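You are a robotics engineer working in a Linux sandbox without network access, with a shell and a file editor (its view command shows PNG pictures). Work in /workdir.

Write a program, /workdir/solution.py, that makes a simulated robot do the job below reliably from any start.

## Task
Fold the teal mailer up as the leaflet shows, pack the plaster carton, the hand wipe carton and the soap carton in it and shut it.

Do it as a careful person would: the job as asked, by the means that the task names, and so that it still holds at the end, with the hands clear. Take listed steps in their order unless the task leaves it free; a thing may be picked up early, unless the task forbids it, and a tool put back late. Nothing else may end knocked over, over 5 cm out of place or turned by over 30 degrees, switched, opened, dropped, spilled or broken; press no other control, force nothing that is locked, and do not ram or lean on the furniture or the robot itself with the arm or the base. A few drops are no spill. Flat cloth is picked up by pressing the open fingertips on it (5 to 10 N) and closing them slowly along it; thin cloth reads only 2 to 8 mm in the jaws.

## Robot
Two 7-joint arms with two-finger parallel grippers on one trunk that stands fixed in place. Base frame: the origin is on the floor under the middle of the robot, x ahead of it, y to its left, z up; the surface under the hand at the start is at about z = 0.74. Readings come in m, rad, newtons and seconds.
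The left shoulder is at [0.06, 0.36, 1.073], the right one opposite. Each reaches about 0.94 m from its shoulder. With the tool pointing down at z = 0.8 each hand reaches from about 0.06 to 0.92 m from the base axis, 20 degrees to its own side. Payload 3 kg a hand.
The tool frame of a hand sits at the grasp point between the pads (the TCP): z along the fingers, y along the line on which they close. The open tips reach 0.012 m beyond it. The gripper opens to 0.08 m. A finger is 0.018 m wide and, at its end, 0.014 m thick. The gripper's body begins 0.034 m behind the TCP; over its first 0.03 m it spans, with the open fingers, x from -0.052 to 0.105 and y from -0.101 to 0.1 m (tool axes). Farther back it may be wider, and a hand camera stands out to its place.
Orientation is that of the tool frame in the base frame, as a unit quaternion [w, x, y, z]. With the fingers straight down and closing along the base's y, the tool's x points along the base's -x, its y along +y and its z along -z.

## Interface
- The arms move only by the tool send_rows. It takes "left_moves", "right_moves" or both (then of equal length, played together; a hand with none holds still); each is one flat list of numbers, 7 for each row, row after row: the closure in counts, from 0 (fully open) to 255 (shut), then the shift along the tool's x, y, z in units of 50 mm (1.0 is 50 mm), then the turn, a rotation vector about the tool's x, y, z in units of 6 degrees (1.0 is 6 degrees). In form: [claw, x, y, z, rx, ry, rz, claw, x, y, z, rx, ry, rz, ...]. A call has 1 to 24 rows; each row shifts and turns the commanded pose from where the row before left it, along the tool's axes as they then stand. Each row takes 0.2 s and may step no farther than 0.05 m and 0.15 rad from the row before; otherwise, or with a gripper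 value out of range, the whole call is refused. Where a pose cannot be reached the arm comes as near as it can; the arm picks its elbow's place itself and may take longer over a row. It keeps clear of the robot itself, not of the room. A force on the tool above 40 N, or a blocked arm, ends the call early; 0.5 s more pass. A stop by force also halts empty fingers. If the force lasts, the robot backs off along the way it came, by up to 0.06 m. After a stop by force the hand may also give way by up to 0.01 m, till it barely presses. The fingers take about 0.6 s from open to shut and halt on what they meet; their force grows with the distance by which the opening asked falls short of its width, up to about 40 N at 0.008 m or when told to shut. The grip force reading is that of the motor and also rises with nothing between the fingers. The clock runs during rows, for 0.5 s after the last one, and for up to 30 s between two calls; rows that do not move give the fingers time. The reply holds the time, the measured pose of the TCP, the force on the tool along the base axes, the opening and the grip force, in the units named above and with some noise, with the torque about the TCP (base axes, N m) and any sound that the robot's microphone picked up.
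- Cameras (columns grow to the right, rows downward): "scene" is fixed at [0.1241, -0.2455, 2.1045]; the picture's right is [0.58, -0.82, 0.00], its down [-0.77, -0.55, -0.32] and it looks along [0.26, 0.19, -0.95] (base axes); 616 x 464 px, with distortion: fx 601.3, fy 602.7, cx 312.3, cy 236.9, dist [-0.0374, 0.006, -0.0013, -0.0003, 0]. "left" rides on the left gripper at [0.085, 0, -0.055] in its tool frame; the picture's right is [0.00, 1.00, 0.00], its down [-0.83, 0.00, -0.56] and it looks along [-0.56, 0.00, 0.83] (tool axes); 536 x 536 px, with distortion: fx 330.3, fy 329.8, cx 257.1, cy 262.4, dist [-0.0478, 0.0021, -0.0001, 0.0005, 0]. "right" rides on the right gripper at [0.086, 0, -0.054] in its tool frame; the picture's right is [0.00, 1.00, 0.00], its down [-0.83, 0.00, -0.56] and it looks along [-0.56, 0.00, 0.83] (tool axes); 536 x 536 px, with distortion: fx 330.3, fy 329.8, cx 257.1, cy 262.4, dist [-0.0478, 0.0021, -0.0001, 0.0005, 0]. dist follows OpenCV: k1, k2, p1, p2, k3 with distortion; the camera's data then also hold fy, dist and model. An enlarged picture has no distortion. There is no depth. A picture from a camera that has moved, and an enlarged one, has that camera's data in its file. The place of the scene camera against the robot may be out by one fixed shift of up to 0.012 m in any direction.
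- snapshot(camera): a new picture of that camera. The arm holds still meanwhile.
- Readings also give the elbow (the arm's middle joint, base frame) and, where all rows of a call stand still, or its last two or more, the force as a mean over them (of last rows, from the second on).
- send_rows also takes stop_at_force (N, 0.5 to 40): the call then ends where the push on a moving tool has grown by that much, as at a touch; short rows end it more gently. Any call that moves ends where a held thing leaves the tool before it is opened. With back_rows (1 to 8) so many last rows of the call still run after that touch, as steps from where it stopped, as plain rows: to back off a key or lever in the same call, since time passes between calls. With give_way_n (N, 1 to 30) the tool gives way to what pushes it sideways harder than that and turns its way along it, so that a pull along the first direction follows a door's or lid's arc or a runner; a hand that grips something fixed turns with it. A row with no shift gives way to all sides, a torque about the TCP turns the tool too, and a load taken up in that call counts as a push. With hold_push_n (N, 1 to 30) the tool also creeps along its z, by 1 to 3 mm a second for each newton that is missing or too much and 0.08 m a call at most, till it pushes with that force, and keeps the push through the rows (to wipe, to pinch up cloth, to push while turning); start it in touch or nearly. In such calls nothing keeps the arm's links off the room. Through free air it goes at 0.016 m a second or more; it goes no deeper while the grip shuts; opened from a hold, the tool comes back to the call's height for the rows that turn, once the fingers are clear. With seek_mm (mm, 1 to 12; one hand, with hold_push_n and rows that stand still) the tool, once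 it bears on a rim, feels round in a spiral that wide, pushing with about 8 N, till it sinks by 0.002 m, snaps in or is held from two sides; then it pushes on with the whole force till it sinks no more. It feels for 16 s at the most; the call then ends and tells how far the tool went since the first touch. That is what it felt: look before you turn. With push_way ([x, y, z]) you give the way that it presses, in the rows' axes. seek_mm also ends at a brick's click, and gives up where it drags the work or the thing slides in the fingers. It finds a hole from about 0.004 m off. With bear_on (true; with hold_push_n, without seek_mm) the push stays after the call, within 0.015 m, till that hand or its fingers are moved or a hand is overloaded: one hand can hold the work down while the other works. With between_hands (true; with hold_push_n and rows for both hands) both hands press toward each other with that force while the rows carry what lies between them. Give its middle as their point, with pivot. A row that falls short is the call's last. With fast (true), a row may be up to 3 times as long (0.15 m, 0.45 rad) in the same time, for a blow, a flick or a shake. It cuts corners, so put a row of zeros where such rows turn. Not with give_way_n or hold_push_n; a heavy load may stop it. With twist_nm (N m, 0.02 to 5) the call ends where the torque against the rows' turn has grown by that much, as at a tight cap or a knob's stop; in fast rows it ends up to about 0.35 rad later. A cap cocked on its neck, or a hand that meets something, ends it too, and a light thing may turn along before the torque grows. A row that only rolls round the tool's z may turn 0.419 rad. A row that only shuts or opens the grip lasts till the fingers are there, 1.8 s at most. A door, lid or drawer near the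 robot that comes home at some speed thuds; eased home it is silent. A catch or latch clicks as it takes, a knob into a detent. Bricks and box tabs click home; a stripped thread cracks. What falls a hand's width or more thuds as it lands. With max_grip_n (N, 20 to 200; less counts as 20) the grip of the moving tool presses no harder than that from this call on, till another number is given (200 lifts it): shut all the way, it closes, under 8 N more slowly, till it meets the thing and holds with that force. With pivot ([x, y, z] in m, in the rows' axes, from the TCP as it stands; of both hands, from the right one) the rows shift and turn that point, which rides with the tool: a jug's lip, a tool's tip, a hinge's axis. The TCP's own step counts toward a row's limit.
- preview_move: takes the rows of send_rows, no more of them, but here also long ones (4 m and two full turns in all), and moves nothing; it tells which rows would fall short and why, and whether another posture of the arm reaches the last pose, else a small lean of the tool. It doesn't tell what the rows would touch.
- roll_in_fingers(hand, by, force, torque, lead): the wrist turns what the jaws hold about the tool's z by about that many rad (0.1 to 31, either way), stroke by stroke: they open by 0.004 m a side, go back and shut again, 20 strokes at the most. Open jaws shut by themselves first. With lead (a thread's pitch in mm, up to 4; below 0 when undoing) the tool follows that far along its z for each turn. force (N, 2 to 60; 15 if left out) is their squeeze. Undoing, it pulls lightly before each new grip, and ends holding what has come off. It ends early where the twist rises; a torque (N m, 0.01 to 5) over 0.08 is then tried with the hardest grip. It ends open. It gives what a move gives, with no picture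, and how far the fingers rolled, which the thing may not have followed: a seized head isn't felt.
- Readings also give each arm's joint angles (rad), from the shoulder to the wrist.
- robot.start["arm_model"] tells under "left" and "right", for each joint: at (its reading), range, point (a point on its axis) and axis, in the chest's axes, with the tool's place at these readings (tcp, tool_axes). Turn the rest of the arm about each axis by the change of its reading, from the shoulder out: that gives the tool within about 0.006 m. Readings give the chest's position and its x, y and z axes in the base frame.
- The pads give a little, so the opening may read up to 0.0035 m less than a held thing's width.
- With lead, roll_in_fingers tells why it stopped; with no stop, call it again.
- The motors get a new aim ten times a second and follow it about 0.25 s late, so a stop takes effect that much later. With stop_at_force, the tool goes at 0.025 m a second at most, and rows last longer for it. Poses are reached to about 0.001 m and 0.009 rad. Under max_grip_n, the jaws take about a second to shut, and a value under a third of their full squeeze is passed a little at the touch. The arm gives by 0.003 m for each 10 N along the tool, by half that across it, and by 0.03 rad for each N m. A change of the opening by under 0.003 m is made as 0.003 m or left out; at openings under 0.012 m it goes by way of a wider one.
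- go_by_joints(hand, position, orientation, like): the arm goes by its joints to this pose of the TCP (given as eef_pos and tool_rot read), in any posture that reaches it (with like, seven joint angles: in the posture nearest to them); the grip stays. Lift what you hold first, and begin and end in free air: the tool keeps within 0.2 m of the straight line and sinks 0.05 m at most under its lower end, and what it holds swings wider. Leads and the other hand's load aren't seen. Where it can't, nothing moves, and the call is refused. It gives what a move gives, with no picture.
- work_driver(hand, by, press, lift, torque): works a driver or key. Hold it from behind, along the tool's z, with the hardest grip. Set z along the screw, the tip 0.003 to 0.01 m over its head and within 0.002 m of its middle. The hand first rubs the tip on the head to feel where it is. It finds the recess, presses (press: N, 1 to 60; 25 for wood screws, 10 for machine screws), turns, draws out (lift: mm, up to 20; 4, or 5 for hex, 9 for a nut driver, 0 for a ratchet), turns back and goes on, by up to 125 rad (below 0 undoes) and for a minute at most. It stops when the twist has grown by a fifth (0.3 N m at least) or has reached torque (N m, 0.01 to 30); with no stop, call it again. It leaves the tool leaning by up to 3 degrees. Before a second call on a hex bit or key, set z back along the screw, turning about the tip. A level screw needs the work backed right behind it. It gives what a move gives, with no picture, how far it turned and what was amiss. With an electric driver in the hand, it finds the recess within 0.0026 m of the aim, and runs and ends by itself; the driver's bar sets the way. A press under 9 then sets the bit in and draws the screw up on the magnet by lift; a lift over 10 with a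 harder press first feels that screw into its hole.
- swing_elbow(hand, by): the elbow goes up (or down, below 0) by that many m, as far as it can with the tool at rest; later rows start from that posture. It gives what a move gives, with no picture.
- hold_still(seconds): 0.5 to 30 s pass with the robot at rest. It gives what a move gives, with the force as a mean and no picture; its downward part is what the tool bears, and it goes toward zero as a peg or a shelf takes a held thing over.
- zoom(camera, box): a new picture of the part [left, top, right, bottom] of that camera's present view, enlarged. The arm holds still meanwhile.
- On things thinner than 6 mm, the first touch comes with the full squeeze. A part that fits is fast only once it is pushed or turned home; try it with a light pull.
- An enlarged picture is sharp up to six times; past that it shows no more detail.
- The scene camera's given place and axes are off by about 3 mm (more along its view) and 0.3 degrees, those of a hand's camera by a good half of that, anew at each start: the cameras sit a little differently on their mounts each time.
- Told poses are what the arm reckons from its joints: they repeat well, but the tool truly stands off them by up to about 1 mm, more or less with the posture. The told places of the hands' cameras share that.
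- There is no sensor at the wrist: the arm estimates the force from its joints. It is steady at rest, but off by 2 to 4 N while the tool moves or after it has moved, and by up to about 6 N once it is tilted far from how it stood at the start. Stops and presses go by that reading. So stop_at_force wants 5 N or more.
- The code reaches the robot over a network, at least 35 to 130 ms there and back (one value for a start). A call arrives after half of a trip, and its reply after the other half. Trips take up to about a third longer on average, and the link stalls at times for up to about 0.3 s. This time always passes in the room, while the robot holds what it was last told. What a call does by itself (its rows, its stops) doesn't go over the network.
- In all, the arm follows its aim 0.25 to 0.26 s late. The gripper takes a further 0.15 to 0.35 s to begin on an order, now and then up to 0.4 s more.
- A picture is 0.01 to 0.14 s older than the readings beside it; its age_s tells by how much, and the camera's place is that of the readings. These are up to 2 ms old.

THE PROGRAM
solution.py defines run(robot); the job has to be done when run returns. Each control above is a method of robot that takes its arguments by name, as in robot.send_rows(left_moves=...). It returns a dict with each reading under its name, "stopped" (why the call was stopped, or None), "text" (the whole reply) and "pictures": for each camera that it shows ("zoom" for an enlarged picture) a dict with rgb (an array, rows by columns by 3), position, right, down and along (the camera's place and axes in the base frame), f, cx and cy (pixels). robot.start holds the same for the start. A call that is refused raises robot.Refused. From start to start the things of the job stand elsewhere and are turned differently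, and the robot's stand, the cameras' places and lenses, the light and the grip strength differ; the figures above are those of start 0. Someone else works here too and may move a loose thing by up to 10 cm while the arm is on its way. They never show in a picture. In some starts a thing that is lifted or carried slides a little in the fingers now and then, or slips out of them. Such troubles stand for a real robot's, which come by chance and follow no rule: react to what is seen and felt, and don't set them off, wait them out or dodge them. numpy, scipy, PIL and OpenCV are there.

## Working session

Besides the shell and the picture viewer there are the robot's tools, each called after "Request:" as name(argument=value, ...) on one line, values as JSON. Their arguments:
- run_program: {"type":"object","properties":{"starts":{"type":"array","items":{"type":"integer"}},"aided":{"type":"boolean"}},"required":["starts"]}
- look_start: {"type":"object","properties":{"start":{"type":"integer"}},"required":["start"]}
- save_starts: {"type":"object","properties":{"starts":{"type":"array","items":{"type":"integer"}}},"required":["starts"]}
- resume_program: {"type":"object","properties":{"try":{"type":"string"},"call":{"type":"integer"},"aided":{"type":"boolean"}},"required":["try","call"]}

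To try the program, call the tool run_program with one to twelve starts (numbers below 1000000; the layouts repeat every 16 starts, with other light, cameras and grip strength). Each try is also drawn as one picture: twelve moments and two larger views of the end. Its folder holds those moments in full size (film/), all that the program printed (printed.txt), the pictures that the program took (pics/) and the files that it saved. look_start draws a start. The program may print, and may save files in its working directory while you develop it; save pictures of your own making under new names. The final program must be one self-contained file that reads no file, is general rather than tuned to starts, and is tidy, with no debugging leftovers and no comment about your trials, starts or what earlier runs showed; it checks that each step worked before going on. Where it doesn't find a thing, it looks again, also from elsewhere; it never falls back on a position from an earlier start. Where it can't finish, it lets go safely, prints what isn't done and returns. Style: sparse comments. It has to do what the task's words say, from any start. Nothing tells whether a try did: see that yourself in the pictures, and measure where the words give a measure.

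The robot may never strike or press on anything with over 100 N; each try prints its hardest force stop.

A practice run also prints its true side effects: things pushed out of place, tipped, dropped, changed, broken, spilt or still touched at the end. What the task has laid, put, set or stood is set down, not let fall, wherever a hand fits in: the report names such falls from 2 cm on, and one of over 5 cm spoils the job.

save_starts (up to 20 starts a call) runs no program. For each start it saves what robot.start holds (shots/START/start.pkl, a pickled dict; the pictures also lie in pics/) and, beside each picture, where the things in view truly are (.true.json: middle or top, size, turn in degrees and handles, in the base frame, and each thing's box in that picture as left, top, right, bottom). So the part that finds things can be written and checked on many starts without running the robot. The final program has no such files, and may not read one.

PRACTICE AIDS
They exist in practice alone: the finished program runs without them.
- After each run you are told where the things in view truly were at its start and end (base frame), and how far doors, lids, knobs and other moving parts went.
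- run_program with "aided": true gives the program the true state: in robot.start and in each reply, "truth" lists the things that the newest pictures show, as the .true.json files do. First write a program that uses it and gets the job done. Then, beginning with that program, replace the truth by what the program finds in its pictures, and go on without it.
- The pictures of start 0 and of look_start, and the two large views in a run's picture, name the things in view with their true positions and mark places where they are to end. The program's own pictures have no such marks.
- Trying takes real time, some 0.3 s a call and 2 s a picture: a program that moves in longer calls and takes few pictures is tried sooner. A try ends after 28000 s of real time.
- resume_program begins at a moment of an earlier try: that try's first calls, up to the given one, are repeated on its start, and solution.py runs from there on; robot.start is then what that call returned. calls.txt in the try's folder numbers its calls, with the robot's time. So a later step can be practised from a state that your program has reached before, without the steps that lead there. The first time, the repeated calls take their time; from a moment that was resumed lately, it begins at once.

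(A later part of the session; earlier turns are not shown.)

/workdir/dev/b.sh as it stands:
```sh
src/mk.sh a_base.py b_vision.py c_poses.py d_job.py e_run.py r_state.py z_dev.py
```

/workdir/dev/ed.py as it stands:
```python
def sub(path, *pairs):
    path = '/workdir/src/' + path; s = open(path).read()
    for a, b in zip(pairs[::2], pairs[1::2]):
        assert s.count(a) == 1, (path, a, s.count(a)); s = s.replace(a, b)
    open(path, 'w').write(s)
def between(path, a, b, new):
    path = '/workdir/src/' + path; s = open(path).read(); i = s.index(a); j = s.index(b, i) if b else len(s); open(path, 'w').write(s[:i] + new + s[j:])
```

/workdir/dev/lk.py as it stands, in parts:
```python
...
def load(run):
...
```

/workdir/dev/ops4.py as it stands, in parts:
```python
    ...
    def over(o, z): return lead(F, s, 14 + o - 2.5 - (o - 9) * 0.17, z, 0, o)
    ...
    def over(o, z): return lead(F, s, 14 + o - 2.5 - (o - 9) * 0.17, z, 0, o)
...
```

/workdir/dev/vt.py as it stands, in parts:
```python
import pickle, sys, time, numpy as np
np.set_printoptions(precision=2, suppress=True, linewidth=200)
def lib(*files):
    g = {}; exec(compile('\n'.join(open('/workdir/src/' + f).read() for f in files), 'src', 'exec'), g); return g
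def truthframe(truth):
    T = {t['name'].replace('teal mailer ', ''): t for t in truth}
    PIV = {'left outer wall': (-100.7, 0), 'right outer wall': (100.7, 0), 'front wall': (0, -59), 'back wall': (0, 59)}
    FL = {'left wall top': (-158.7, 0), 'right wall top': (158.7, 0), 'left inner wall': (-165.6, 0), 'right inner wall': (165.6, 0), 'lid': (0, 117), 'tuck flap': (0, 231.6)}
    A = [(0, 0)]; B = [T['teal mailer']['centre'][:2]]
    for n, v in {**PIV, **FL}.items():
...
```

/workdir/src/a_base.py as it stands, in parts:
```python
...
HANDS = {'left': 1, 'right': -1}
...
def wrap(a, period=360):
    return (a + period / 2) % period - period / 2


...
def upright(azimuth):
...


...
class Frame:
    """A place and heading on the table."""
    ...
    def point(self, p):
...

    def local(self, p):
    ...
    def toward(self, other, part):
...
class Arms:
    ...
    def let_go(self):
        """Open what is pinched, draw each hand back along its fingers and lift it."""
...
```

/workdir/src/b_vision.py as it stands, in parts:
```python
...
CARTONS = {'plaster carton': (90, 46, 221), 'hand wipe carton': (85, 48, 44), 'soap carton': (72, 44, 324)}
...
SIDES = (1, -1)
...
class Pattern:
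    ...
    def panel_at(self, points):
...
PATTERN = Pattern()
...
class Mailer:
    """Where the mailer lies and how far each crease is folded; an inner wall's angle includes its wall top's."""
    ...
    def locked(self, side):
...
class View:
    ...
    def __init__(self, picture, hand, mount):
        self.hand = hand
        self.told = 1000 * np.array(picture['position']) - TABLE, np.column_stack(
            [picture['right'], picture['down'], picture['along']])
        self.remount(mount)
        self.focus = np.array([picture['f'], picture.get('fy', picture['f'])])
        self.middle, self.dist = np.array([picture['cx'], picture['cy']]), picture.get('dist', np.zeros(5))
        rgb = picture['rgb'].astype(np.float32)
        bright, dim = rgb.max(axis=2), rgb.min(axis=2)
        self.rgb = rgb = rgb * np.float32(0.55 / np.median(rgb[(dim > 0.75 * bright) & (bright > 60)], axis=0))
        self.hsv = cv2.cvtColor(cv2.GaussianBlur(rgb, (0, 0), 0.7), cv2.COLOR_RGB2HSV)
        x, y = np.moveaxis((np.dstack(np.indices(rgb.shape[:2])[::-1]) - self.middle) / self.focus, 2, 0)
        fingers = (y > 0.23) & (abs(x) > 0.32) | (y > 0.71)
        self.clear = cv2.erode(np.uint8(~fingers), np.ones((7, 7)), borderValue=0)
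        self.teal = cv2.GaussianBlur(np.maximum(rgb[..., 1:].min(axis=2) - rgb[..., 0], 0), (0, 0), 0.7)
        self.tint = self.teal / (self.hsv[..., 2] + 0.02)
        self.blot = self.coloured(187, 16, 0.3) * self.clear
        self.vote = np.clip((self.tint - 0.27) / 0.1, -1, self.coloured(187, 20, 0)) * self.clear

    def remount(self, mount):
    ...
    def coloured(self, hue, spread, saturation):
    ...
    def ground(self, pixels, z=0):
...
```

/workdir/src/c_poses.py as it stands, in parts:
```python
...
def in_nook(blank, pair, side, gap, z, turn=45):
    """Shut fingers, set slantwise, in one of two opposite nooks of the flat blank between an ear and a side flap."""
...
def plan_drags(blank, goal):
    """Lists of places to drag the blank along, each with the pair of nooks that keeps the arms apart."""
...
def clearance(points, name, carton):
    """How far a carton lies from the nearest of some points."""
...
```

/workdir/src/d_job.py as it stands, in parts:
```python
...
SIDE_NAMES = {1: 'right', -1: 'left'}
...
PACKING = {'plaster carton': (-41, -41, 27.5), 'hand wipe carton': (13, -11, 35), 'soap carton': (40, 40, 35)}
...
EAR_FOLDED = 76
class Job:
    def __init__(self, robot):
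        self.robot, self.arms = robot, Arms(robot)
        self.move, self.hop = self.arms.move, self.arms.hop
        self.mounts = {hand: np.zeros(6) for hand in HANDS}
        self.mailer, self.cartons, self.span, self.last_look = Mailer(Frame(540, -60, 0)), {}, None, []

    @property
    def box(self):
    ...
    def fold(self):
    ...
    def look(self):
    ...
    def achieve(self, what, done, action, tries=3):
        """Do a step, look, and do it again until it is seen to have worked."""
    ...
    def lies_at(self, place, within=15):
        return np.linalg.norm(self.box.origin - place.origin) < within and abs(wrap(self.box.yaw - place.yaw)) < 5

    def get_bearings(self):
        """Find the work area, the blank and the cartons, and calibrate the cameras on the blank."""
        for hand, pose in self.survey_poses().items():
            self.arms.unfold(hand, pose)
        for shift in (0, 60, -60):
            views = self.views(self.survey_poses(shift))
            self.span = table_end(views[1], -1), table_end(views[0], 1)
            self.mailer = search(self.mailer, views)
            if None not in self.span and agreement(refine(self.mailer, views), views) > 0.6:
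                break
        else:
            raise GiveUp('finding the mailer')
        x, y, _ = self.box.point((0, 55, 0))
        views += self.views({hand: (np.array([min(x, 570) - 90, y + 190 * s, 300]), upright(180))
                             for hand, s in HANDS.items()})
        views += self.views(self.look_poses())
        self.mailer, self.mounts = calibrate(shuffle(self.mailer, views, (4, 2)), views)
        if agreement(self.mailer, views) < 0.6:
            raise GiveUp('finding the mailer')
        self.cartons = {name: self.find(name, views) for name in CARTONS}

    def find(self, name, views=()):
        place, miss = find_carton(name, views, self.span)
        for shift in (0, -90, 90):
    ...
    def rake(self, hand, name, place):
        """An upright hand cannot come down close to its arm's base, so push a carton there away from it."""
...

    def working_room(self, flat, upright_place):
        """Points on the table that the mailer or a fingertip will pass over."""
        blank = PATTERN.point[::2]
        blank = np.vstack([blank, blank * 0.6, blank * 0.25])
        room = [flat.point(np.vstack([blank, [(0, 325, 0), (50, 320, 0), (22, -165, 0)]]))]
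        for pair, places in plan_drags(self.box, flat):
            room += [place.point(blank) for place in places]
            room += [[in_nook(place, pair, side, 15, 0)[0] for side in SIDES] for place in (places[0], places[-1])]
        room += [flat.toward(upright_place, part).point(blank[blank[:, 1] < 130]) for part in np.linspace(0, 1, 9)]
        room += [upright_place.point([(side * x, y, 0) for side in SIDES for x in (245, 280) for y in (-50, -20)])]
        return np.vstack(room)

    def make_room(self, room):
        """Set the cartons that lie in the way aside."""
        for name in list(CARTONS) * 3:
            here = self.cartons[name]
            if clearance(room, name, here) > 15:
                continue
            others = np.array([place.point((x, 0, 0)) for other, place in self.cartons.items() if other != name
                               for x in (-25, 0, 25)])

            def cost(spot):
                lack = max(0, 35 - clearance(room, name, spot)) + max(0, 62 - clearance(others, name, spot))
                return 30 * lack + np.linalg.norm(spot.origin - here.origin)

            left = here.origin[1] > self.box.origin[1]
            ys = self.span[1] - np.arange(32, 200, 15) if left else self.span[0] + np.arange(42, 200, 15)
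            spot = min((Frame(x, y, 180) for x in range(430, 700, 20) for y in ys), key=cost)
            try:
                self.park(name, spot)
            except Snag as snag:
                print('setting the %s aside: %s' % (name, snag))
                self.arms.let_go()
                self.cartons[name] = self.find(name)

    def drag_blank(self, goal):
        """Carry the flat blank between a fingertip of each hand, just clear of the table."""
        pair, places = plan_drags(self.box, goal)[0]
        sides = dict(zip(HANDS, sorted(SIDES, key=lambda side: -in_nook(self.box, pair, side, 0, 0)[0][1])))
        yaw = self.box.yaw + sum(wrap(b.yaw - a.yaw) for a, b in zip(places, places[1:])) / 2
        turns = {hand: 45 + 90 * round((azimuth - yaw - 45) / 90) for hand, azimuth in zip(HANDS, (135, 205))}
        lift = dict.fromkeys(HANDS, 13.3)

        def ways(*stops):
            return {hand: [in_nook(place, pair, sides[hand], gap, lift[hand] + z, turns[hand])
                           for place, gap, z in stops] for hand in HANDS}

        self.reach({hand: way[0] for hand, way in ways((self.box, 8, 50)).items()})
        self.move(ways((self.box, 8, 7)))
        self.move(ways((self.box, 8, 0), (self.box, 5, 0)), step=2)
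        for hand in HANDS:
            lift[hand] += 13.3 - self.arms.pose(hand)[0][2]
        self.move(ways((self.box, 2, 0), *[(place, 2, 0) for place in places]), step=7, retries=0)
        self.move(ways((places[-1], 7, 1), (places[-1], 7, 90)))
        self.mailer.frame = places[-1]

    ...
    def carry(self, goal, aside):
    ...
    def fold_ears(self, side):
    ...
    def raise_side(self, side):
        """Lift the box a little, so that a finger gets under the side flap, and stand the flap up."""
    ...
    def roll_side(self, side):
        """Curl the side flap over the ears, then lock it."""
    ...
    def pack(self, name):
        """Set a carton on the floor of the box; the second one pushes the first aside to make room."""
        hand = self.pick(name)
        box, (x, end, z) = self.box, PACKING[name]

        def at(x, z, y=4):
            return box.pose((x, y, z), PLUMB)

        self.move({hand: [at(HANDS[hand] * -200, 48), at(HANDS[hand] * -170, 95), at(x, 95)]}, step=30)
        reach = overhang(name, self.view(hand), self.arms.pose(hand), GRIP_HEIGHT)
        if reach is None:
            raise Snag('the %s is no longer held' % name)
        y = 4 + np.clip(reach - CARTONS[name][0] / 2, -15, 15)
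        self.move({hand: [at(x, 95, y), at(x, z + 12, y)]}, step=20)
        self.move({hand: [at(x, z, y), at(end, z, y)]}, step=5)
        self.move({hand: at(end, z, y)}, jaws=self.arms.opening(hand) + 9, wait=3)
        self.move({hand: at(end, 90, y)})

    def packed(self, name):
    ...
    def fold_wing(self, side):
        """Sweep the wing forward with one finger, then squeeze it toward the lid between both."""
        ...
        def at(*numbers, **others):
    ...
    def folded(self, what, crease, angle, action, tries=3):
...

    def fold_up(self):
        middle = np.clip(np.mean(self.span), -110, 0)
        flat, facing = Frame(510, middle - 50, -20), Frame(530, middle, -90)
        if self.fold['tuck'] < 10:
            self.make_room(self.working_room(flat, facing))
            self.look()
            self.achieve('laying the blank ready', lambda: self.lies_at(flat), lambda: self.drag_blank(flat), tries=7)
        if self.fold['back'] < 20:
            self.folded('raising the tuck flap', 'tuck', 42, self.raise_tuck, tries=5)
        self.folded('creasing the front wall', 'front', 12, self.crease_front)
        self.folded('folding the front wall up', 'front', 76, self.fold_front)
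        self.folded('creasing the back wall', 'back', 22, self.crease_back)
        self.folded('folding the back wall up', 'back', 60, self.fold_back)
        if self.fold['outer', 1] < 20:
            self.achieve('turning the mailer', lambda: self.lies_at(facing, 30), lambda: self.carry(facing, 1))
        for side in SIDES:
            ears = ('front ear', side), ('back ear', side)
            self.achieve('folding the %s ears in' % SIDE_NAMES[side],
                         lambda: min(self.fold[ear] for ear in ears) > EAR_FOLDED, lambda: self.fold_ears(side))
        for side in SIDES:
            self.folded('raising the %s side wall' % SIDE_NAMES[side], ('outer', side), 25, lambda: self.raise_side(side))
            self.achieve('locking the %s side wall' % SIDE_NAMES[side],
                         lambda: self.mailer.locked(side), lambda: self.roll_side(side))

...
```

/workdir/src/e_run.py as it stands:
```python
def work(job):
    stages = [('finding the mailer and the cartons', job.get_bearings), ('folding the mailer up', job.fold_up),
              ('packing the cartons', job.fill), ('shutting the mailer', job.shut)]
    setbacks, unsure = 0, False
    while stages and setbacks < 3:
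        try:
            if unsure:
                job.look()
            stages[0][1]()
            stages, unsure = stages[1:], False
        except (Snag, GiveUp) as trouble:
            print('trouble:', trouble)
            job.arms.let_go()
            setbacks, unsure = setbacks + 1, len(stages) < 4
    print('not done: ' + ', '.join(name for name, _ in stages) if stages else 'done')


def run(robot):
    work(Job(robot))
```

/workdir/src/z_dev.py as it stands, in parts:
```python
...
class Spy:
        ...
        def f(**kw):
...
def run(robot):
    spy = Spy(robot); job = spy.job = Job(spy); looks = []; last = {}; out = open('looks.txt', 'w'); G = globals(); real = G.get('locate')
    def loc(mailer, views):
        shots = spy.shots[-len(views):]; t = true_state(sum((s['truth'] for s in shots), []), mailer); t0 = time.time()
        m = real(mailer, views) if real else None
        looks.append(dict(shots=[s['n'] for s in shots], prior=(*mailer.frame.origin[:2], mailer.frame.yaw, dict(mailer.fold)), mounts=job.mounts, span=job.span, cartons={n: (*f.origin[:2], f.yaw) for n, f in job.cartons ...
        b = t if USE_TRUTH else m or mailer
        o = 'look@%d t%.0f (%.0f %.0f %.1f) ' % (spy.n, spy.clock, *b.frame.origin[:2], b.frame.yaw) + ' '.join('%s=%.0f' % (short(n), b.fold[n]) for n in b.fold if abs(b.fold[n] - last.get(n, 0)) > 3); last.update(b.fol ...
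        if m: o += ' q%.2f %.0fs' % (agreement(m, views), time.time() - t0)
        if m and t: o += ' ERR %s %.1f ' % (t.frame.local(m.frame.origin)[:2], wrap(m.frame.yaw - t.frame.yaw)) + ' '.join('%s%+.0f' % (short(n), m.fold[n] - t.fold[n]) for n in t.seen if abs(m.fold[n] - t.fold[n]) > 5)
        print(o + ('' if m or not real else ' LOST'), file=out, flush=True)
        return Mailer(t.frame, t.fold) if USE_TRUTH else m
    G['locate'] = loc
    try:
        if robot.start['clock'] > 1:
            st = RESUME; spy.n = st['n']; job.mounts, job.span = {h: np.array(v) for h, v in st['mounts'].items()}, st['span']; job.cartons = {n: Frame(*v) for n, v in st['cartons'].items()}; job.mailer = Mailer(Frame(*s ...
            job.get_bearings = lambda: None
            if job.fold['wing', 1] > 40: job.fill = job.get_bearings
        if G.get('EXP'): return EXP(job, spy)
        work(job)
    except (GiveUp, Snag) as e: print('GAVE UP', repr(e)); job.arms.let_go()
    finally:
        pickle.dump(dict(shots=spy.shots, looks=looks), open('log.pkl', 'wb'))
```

View /workdir/tmp/ov.png

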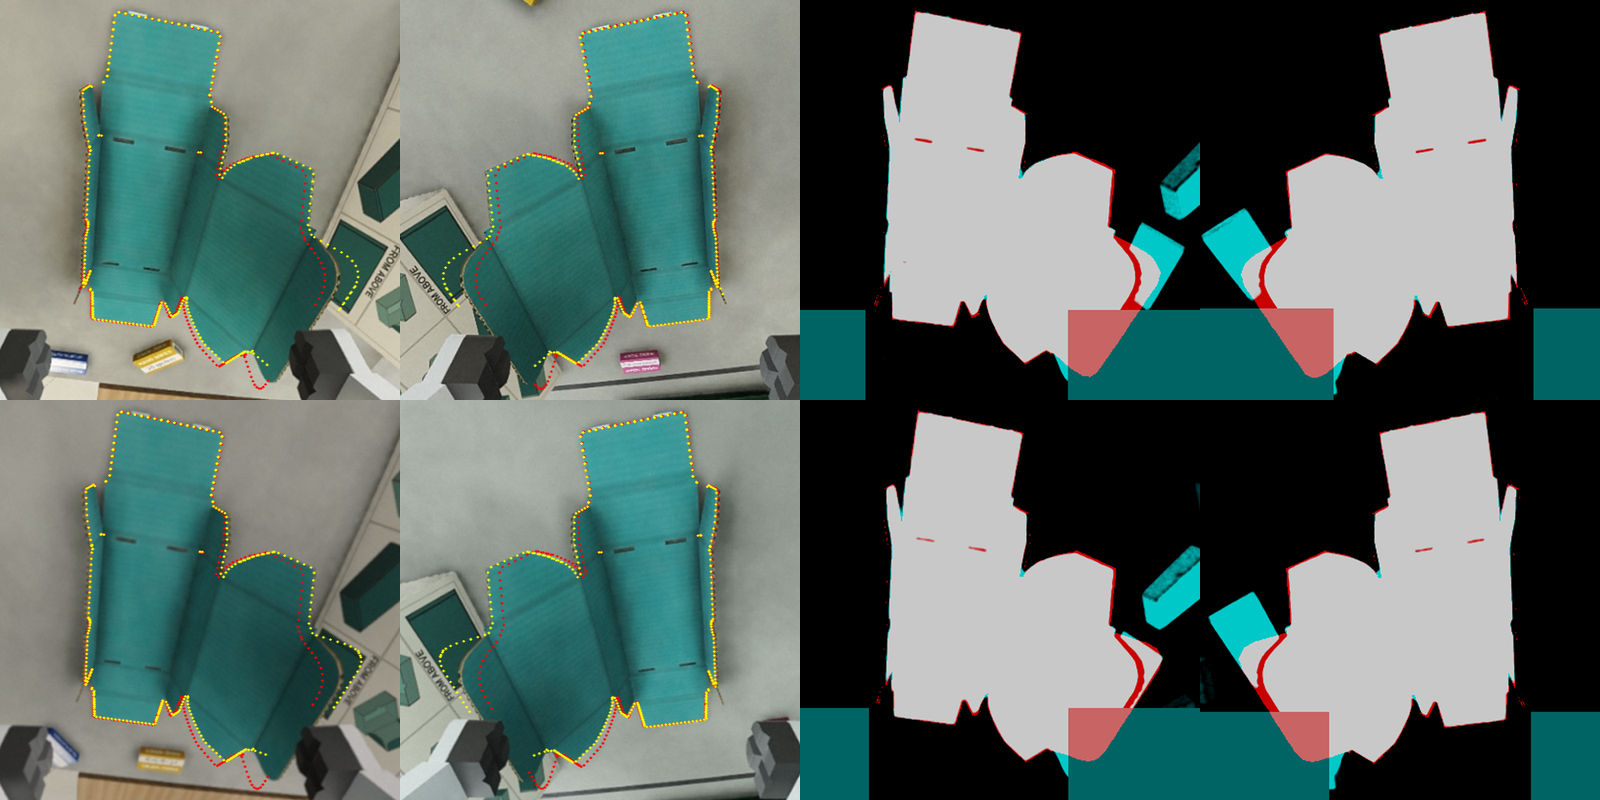

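```bash
cd /workdir; export OMP_NUM_THREADS=1; python3 - <<'EOF'
import sys; sys.path.insert(0,'dev')
from ed import *
sub('b_vision.py', '''        x, y = np.moveaxis((np.dstack(np.indices(rgb.shape[:2])[::-1]) - self.middle) / self.focus, 2, 0)
''', '''        grid = np.dstack(np.indices(rgb.shape[:2], float)[::-1])
        x, y = np.moveaxis((grid - self.middle) / self.focus, 2, 0)
''', '''        self.vote = np.clip((self.tint - 0.27) / 0.1, -1, self.coloured(187, 20, 0)) * self.clear
''', '''        # Teal at the back of the table counts for little: the leaflet there has teal drawings.
        weight = np.where(self.ground(grid.reshape(-1, 2))[:, 0] > 820, 0.15, 1).reshape(x.shape)
        self.vote = np.clip((self.tint - 0.27) / 0.1, -1, weight * self.coloured(187, 20, 0)) * self.clear
''')
EOF
time python3 dev/ev.py 085_3@139-204 085_2 085_15 | cut -c1-150
```

```text
085_3@139 6s q0.95 tilt0 e[1.2 1. ] 0.2 
085_3@151 5s q0.93 tilt0 e[-0.2  0.5] 0.3 
085_3@168 5s q0.93 tilt0 e[0.2 0.1] 0.2 
085_3@189 6s q0.94 tilt0 e[-0.2  0.6] 0.2 
085_3@204 5s q0.94 tilt0 e[ 0.1 -0.2] 0.8 
085_2@29 5s q0.94 tilt0 e[0.7 0.3] 0.3 
085_2@42 4s q0.95 tilt0 e[0.6 0.1] 0.1 
085_2@51 5s q0.95 tilt0 e[0.6 0.6] 0.2 
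085_2@69 5s q0.95 tilt0 e[0.6 0.6] 0.2 
085_2@84 5s q0.95 tilt0 e[0.6 0.3] 0.2 
085_2@98 5s q0.96 tilt0 e[0.5 0.9] 0.2 
085_2@112 5s q0.94 tilt0 e[0.5 0.8] 0.3 
085_2@125 5s q0.94 tilt0 e[0.5 0.7] 0.2 T=30-9
085_2@137 6s q0.93 tilt0 e[-0.1 -0.1] 0.3 B?74-6
085_2@154 6s q0.93 tilt0 e[-0.5  0.5] 0.1 
085_2@172 6s q0.93 tilt0 e[-0.2  0.5] 0.3 
085_2@187 6s q0.94 tilt0 e[-0.3  0. ] 0.1 
085_2@207 3s q0.91 tilt0 e[-0.2  0.6] 0.4 
085_2@222 4s q0.91 tilt0 e[0.3 1.6] 1.0 
085_2@242 3s q0.87 tilt0 e[-0.1  2.1] 0.4 
085_2@261 1s q0.88 tilt0 e[-0.2  2.2] 0.2 
085_2@279 1s q0.87 tilt0 e[-0.5  2.1] 0.3 
085_2@297 1s q0.88 tilt0 e[-0.3  2.2] 0.2 
085_2@316 2s q0.94 tilt0 e[-0.5  3.3] 0.3 
085_2@336 2s q0.94 tilt0 e[-0.3  2.6] 0.3 
085_2@347 2s q0.85 tilt0 e[0.3 0.4] -0.1 
085_2@355 3s q0.86 tilt0 e[ 0.2 -0. ] 0.0 
085_2@371 2s q0.92 tilt0 e[1.1 0.1] 0.1 
085_15@46 5s q0.95 tilt0 e[-0.4 -0.2] -0.3 
085_15@61 5s q0.94 tilt0 e[-0.4 -0.3] -0.3 
085_15@70 5s q0.95 tilt0 e[-0.2 -0.4] -0.2 
085_15@89 5s q0.95 tilt0 e[-0.  -0.1] -0.2 
085_15@103 3s q0.95 tilt0 e[ 0.  -0.3] -0.2 
085_15@116 4s q0.96 tilt0 e[-0.2 -0.2] -0.1 
085_15@130 6s q0.94 tilt0 e[-0.  0.] -0.1 
085_15@143 6s q0.94 tilt0 e[0.1 0.1] -0.2 
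085_15@155 6s q0.93 tilt0 e[ 0.4 -0.1] -0.3 
085_15@175 6s q0.94 tilt0 e[-0.2 -0.3] -0.5 ri?0-6 li?0-9
085_15@193 6s q0.94 tilt0 e[-0.3 -0.4] -0.2 li?0-7
085_15@208 6s q0.94 tilt0 e[-0.  -0.2] -0.4 
085_15@228 3s q0.90 tilt0 e[-0.2 -1.1] -0.4 
085_15@243 4s q0.91 tilt0 e[-0.2  1.6] -0.5 
085_15@263 2s q0.88 tilt0 e[0.  1.4] -0.1 
085_15@281 1s q0.89 tilt0 e[-0.2  1.6] -0.1 
085_15@299 2s q0.90 tilt0 e[-0.3  1.4] -0.1 
085_15@317 1s q0.88 tilt0 e[-0.3  1.6] -0.0 
085_15@336 2s q0.94 tilt0 e[-0.3  1.2] -0.4 
085_15@356 2s q0.94 tilt0 e[-0.2  1.2] 0.0 
085_15@367 2s q0.91 tilt0 e[ 0.3 -0.1] -0.3 
085_15@378 1s q0.89 tilt0 e[ 0.1 -0.1] -0.2 
085_15@386 2s q0.90 tilt0 e[-0.1 -0.1] -0.2 
085_15@402 2s q0.93 tilt0 e[ 0.5 -0.2] -0.3 
52 mean [0.05 0.58 0.03] rms [0.4  1.08 0.3 ] max [1.18 3.32 0.99]
real	1m50.155s
user	3m33.750s
sys	0m1.512s
```

```bash
cd /workdir; export OMP_NUM_THREADS=1; cat > dev/low.py <<'EOF'
import sys; sys.path.insert(0, '/workdir/dev')
from vt import *
G = lib('a_base.py', 'b_vision.py', 'c_poses.py', 'd_job.py'); globals().update(G)
REC = []
class A(Arms):
    def __init__(s): s.told = {h: (np.array([450, 400. * v, 300]), upright(100 * v)) for h, v in HANDS.items()}; s.jaws = dict.fromkeys(HANDS, 0); s.clicked = True; s.n = 0
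    def pose(s, h): return s.told[h]
    def force(s, h): s.n += 1; return np.array([0, 0, 30. * s.n])
    def opening(s, h): return s.jaws[h]
    def dwell(s, t): pass
    def elbows_out(s): pass
    def send(s, ways, **o):
        for h, w in ways.items(): REC.extend((h, p, R, s.jaws[h]) for p, R in w); s.told[h] = w[-1]
        s.clicked = True
j = Job.__new__(Job); j.arms = A(); j.move, j.hop = j.arms.move, j.arms.hop
def pts(p, R, w):
    q = [(x, y * (w / 2 + 14), 12.3) for x in (-9, 9) for y in (-1, 1)] + [(x, y, -36) for x in (-22, 22) for y in (-102, 102)] + [(x, y, -40) for x in (60, 105) for y in (-22, 22)] + [(x, y, -65) for x in (-32, 32) for y in (-102, 102)]
    return p + np.array(q) @ R.T
def show(name, f):
    REC.clear(); f(); P = np.vstack([pts(p, R, w) for h, p, R, w in REC]); P = j.box.local(P); P = P[P[:, 2] < 24]
    d = np.linalg.norm(P[:, None, :2] - PATTERN.point[None, :, :2], axis=2).min(1) * (PATTERN.panel_at(P) < 0); P = P[d > 15]
    print(name, sorted({(int(round(x / 20) * 20), int(round(y / 20) * 20)) for x, y, z in P}), 'zmin', P[:, 2].min().round() if len(P) else '')
j.mailer = Mailer(Frame(510, -100, -20))
for n in ('raise_tuck', 'crease_front', 'fold_front', 'crease_back', 'fold_back'): show(n, getattr(j, n))
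j.mailer.frame = Frame(530, -80, -90)
for s in SIDES: show('ears', lambda: j.fold_ears(s))
for s in SIDES: show('raise', lambda: j.raise_side(s)); show('roll', lambda: j.roll_side(s))
for s in SIDES: show('wing', lambda: j.fold_wing(s))
EOF
python3 dev/low.py
```

```text
raise_tuck [(-20, 300), (-20, 360), (-20, 380), (0, 300), (20, 360), (20, 380)] zmin -1.0
crease_front [(-20, -200), (0, 360), (20, -200), (60, 360)] zmin 10.0
fold_front [(0, -260), (0, -240), (0, -220), (0, -160), (0, -140), (20, -160), (20, -140), (40, -260), (40, -240), (40, -220), (40, -160), (40, -140)] zmin 3.0
crease_back [(20, 360), (80, 360)] zmin 24.0
fold_back [(-60, 300), (-60, 320), (-60, 340), (-60, 360), (-60, 400), (-20, 300), (-20, 320), (-20, 340), (-20, 360), (-20, 400)] zmin 20.0
ears [(200, 100), (200, 120), (240, 80), (260, 60), (260, 80), (300, 60), (300, 80)] zmin 3.0
ears [(-300, 60), (-300, 80), (-260, 60), (-260, 80), (-240, 80), (-200, 100), (-200, 120)] zmin 3.0
raise [(240, -40), (240, -20), (260, -40), (260, -20), (340, -60), (340, -20), (360, -60), (360, -20), (380, -60), (380, -20)] zmin 2.0
roll [] zmin 
raise [(-380, -40), (-380, 0), (-360, -40), (-360, 0), (-340, -40), (-340, 0), (-260, -40), (-260, -20), (-240, -40), (-240, -20)] zmin 2.0
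roll [] zmin 
wing [(200, 200), (200, 220), (220, 220), (240, 220), (260, 220), (280, 220)] zmin 17.0
wing [(-280, 220), (-260, 220), (-240, 220), (-220, 220), (-200, 220)] zmin 24.0
```

```bash
cd /workdir; export OMP_NUM_THREADS=1; python3 - <<'EOF'
import sys; sys.path.insert(0,'dev')
from ed import *
between('d_job.py', '    def working_room(', '    def make_room(', '''    def working_room(self):
        """Points on the table that the mailer or a low part of a hand will pass over."""
        blank = PATTERN.point[::2]
        blank = np.vstack([blank, blank * 0.6, blank * 0.25])
        room = [self.flat.point(blank), self.flat.point([(x, y, 0) for x in (-10, 40) for y in (-245, -165, 320, 370)])]
        for pair, places in plan_drags(self.box, self.flat):
            room += [place.point(blank) for place in places]
            room += [[in_nook(place, pair, side, 15, 0)[0] for side in SIDES] for place in (places[0], places[-1])]
        room += [self.flat.toward(self.facing, part).point(blank[blank[:, 1] < 130]) for part in np.linspace(0, 1, 9)]
        beside = [(x, y) for x in (245, 300, 360) for y in (-50, -10)] + [(200, 110), (250, 75), (300, 70)]
        return np.vstack(room + [self.facing.point([(side * x, y, 0) for side in SIDES for x, y in beside])])

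''')
sub('d_job.py', 'def make_room(self, room):\n        """Set the cartons that lie in the way aside."""\n', 'def make_room(self):\n        """Set the cartons that lie in the way aside."""\n        room = self.working_room()\n',
 'for x in range(430, 700, 20)', 'for x in range(390, 720, 20)',
 '''        self.cartons = {name: self.find(name, views) for name in CARTONS}
''', '''        self.cartons = {name: self.find(name, views) for name in CARTONS}
        middle = np.clip(np.mean(self.span), -110, 0)
        self.flat, self.facing = Frame(510, middle - 50, -20), Frame(530, middle, -90)
''', '''        self.mailer, self.cartons, self.span, self.last_look = Mailer(Frame(540, -60, 0)), {}, None, []
''', '''        self.mailer, self.cartons, self.last_look = Mailer(Frame(540, -60, 0)), {}, []
        self.span = self.flat = self.facing = None
''')
between('d_job.py', '    def fold_up(self):', None, '''    def bring(self, place, aside):
        self.achieve('turning the mailer', lambda: self.lies_at(place, 30), lambda: self.carry(place, aside))

    def lay_ready(self):
        self.make_room()
        self.look()
        self.achieve('moving the blank', lambda: self.lies_at(self.flat), self.drag_blank, tries=7)

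    def do_long_walls(self):
        if self.fold['back'] < 20:
            self.folded('raising the tuck flap', 'tuck', 42, self.raise_tuck, tries=5)
        self.folded('creasing the front wall', 'front', 12, self.crease_front)
        self.folded('folding the front wall up', 'front', 76, self.fold_front)
        self.folded('creasing the back wall', 'back', 22, self.crease_back)
        self.folded('folding the back wall up', 'back', 60, self.fold_back)

    def do_ears(self):
        self.bring(self.facing, 1)
        for side in SIDES:
            ears = ('front ear', side), ('back ear', side)
            self.achieve('folding the %s ears in' % SIDE_NAMES[side],
                         lambda: min(self.fold[ear] for ear in ears) > EAR_FOLDED, lambda: self.fold_ears(side))

    def do_side_walls(self):
        for side in SIDES:
            self.bring(self.facing, 1)
            self.folded('raising the %s side wall' % SIDE_NAMES[side], ('outer', side), 25,
                        lambda: self.raise_side(side))
            self.achieve('locking the %s side wall' % SIDE_NAMES[side],
                         lambda: self.mailer.locked(side), lambda: self.roll_side(side))

    def do_cartons(self):
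        self.bring(self.facing, 0.35)
        for name in PACKING:
            self.achieve('packing the ' + name, lambda: self.packed(name), lambda: self.pack(name), tries=4)

    def do_wings(self):
        self.bring(self.facing, 0.35)
        for side in SIDES:
            self.folded('folding the %s wing in' % SIDE_NAMES[side], ('wing', side), 83, lambda: self.fold_wing(side))

    def do_lid(self):
        if self.fold['lid'] < 5:
            self.bring(Frame(510, -30, -20), 0.35)
        self.folded('tipping the lid forward', 'lid', 15, self.tip_lid)
        self.folded('shutting the lid', 'lid', 84, self.shut_lid)
''')
sub('d_job.py', 'def drag_blank(self, goal):', 'def drag_blank(self):', 'pair, places = plan_drags(self.box, goal)[0]', 'pair, places = plan_drags(self.box, self.flat)[0]',
 '''        return np.linalg.norm(self.box.origin - place.origin) < within and abs(wrap(self.box.yaw - place.yaw)) < 5
''', '''        turn = abs(wrap(self.box.yaw - place.yaw))
        return np.linalg.norm(self.box.origin - place.origin) < within and turn < within / 3
''')
open('src/e_run.py', 'w').write('''def work(job):
    stages = [('finding the mailer and the cartons', job.get_bearings), ('laying the blank ready', job.lay_ready),
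              ('folding the front and back walls up', job.do_long_walls), ('folding the ears in', job.do_ears),
              ('rolling the side walls over', job.do_side_walls), ('packing the cartons', job.do_cartons),
              ('folding the wings in', job.do_wings), ('shutting the lid', job.do_lid)]
    setbacks, unsure = 0, False
    while stages and setbacks < 3:
        try:
            if unsure:
                job.look()
            stages[0][1]()
            stages, unsure = stages[1:], False
        except (Snag, GiveUp) as trouble:
            print('trouble:', trouble)
            job.arms.let_go()
            setbacks, unsure = setbacks + 1, job.flat is not None
    print('not done: ' + ', '.join(name for name, _ in stages) if stages else 'done')


def run(robot):
    work(Job(robot))
''')
sub('z_dev.py', '''            job.get_bearings = lambda: None
            if job.fold['wing', 1] > 40: job.fill = job.get_bearings
''', '''            skip = job.get_bearings = lambda: None; mid = np.clip(np.mean(job.span), -110, 0); job.flat, job.facing = Frame(510, mid - 50, -20), Frame(530, mid, -90); F = job.fold
            if F['tuck'] > 10 or F['front'] > 10: job.lay_ready = skip
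            if F['back ear', 1] > 40 or F['front ear', 1] > 40: job.do_long_walls = skip
            if F['outer', 1] > 20: job.do_ears = skip
            if F['wing', 1] > 40: job.do_side_walls = job.do_cartons = skip
            if F['wing', -1] > 80: job.do_wings = skip
''')
EOF
cat > dev/room.py <<'EOF'
import sys, json, glob; sys.path.insert(0, '/workdir/dev')
from vt import *
G = lib('a_base.py', 'b_vision.py', 'c_poses.py', 'd_job.py'); globals().update(G)
E = [-580,-530,-530,-530,-580,-430,-480,-480,-530,-360,-430,-360,-380,-480,-480,-480]
for n in range(16):
    T = {}
    for f in glob.glob('/workdir/shots/%d/pics/*.true.json' % n):
        d = json.load(open(f)); T.update({t['name']: t for t in (d if isinstance(d, list) else d.get('things') or d.get('truth'))})
    F = lambda t: Frame(1000 * t['centre'][0], 1000 * t['centre'][1], t['yaw'])
    if not all(k in T for k in (*CARTONS, 'teal mailer')): print(n, 'missing'); continue
    j = Job.__new__(Job); j.mailer = Mailer(F(T['teal mailer'])); j.cartons = {k: F(T[k]) for k in CARTONS}; j.span = E[n], E[n] + 800
    mid = np.clip(np.mean(j.span), -110, 0); j.flat, j.facing = Frame(510, mid - 50, -20), Frame(530, mid, -90); moved = []
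    j.park = lambda name, spot: (j.cartons.update({name: spot}), moved.append(name[0])); j.make_room(); R = j.working_room()
    print(n, ''.join(moved), ['%s %d %d c%d' % (k[0], *f.origin[:2], clearance(R, k, f)) for k, f in j.cartons.items()])
EOF
python3 dev/room.py
```

```text
0 hs ['p 383 -421 c20', 'h 490 -538 c44', 's 390 188 c46']
1 ph ['p 390 -458 c42', 'h 610 -473 c39', 's 393 213 c48']
2 ph ['p 390 -458 c42', 'h 690 -398 c40', 's 355 201 c62']
3 phs ['p 390 -458 c42', 'h 610 -473 c39', 's 690 238 c36']
4 ps ['p 430 -538 c45', 'h 335 -358 c29', 's 390 158 c35']
5 phs ['p 390 -373 c38', 'h 610 -388 c34', 's 390 278 c45']
6 phs ['p 390 -423 c38', 'h 610 -438 c34', 's 390 288 c54']
7 phs ['p 390 -423 c38', 'h 690 -363 c36', 's 630 288 c44']
8 ph ['p 390 -458 c42', 'h 610 -473 c39', 's 397 225 c19']
9 ph ['p 710 -273 c37', 'h 390 -318 c17', 's 418 295 c22']
10 phs ['p 710 -313 c45', 'h 390 -373 c40', 's 610 338 c44']
11 ph ['p 690 -288 c40', 'h 390 -318 c17', 's 399 323 c20']
12 phs ['p 390 -338 c35', 'h 690 -293 c45', 's 390 373 c54']
13 phs ['p 390 -423 c38', 'h 610 -438 c34', 's 390 258 c54']
14 phs ['p 690 -363 c35', 'h 390 -423 c40', 's 610 288 c44']
15 ph ['p 390 -423 c38', 'h 690 -363 c36', 's 409 231 c28']
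```

```bash
cd /workdir; python3 - <<'EOF'
import sys; sys.path.insert(0,'dev')
from ed import *
sub('d_job.py', 'at(HANDS[hand] * -200, 48)', 'at(HANDS[hand] * -260, 48)')
EOF
sh dev/b.sh; python3 -m py_compile solution.py && echo ok; nproc
```

```text
ok
2
```

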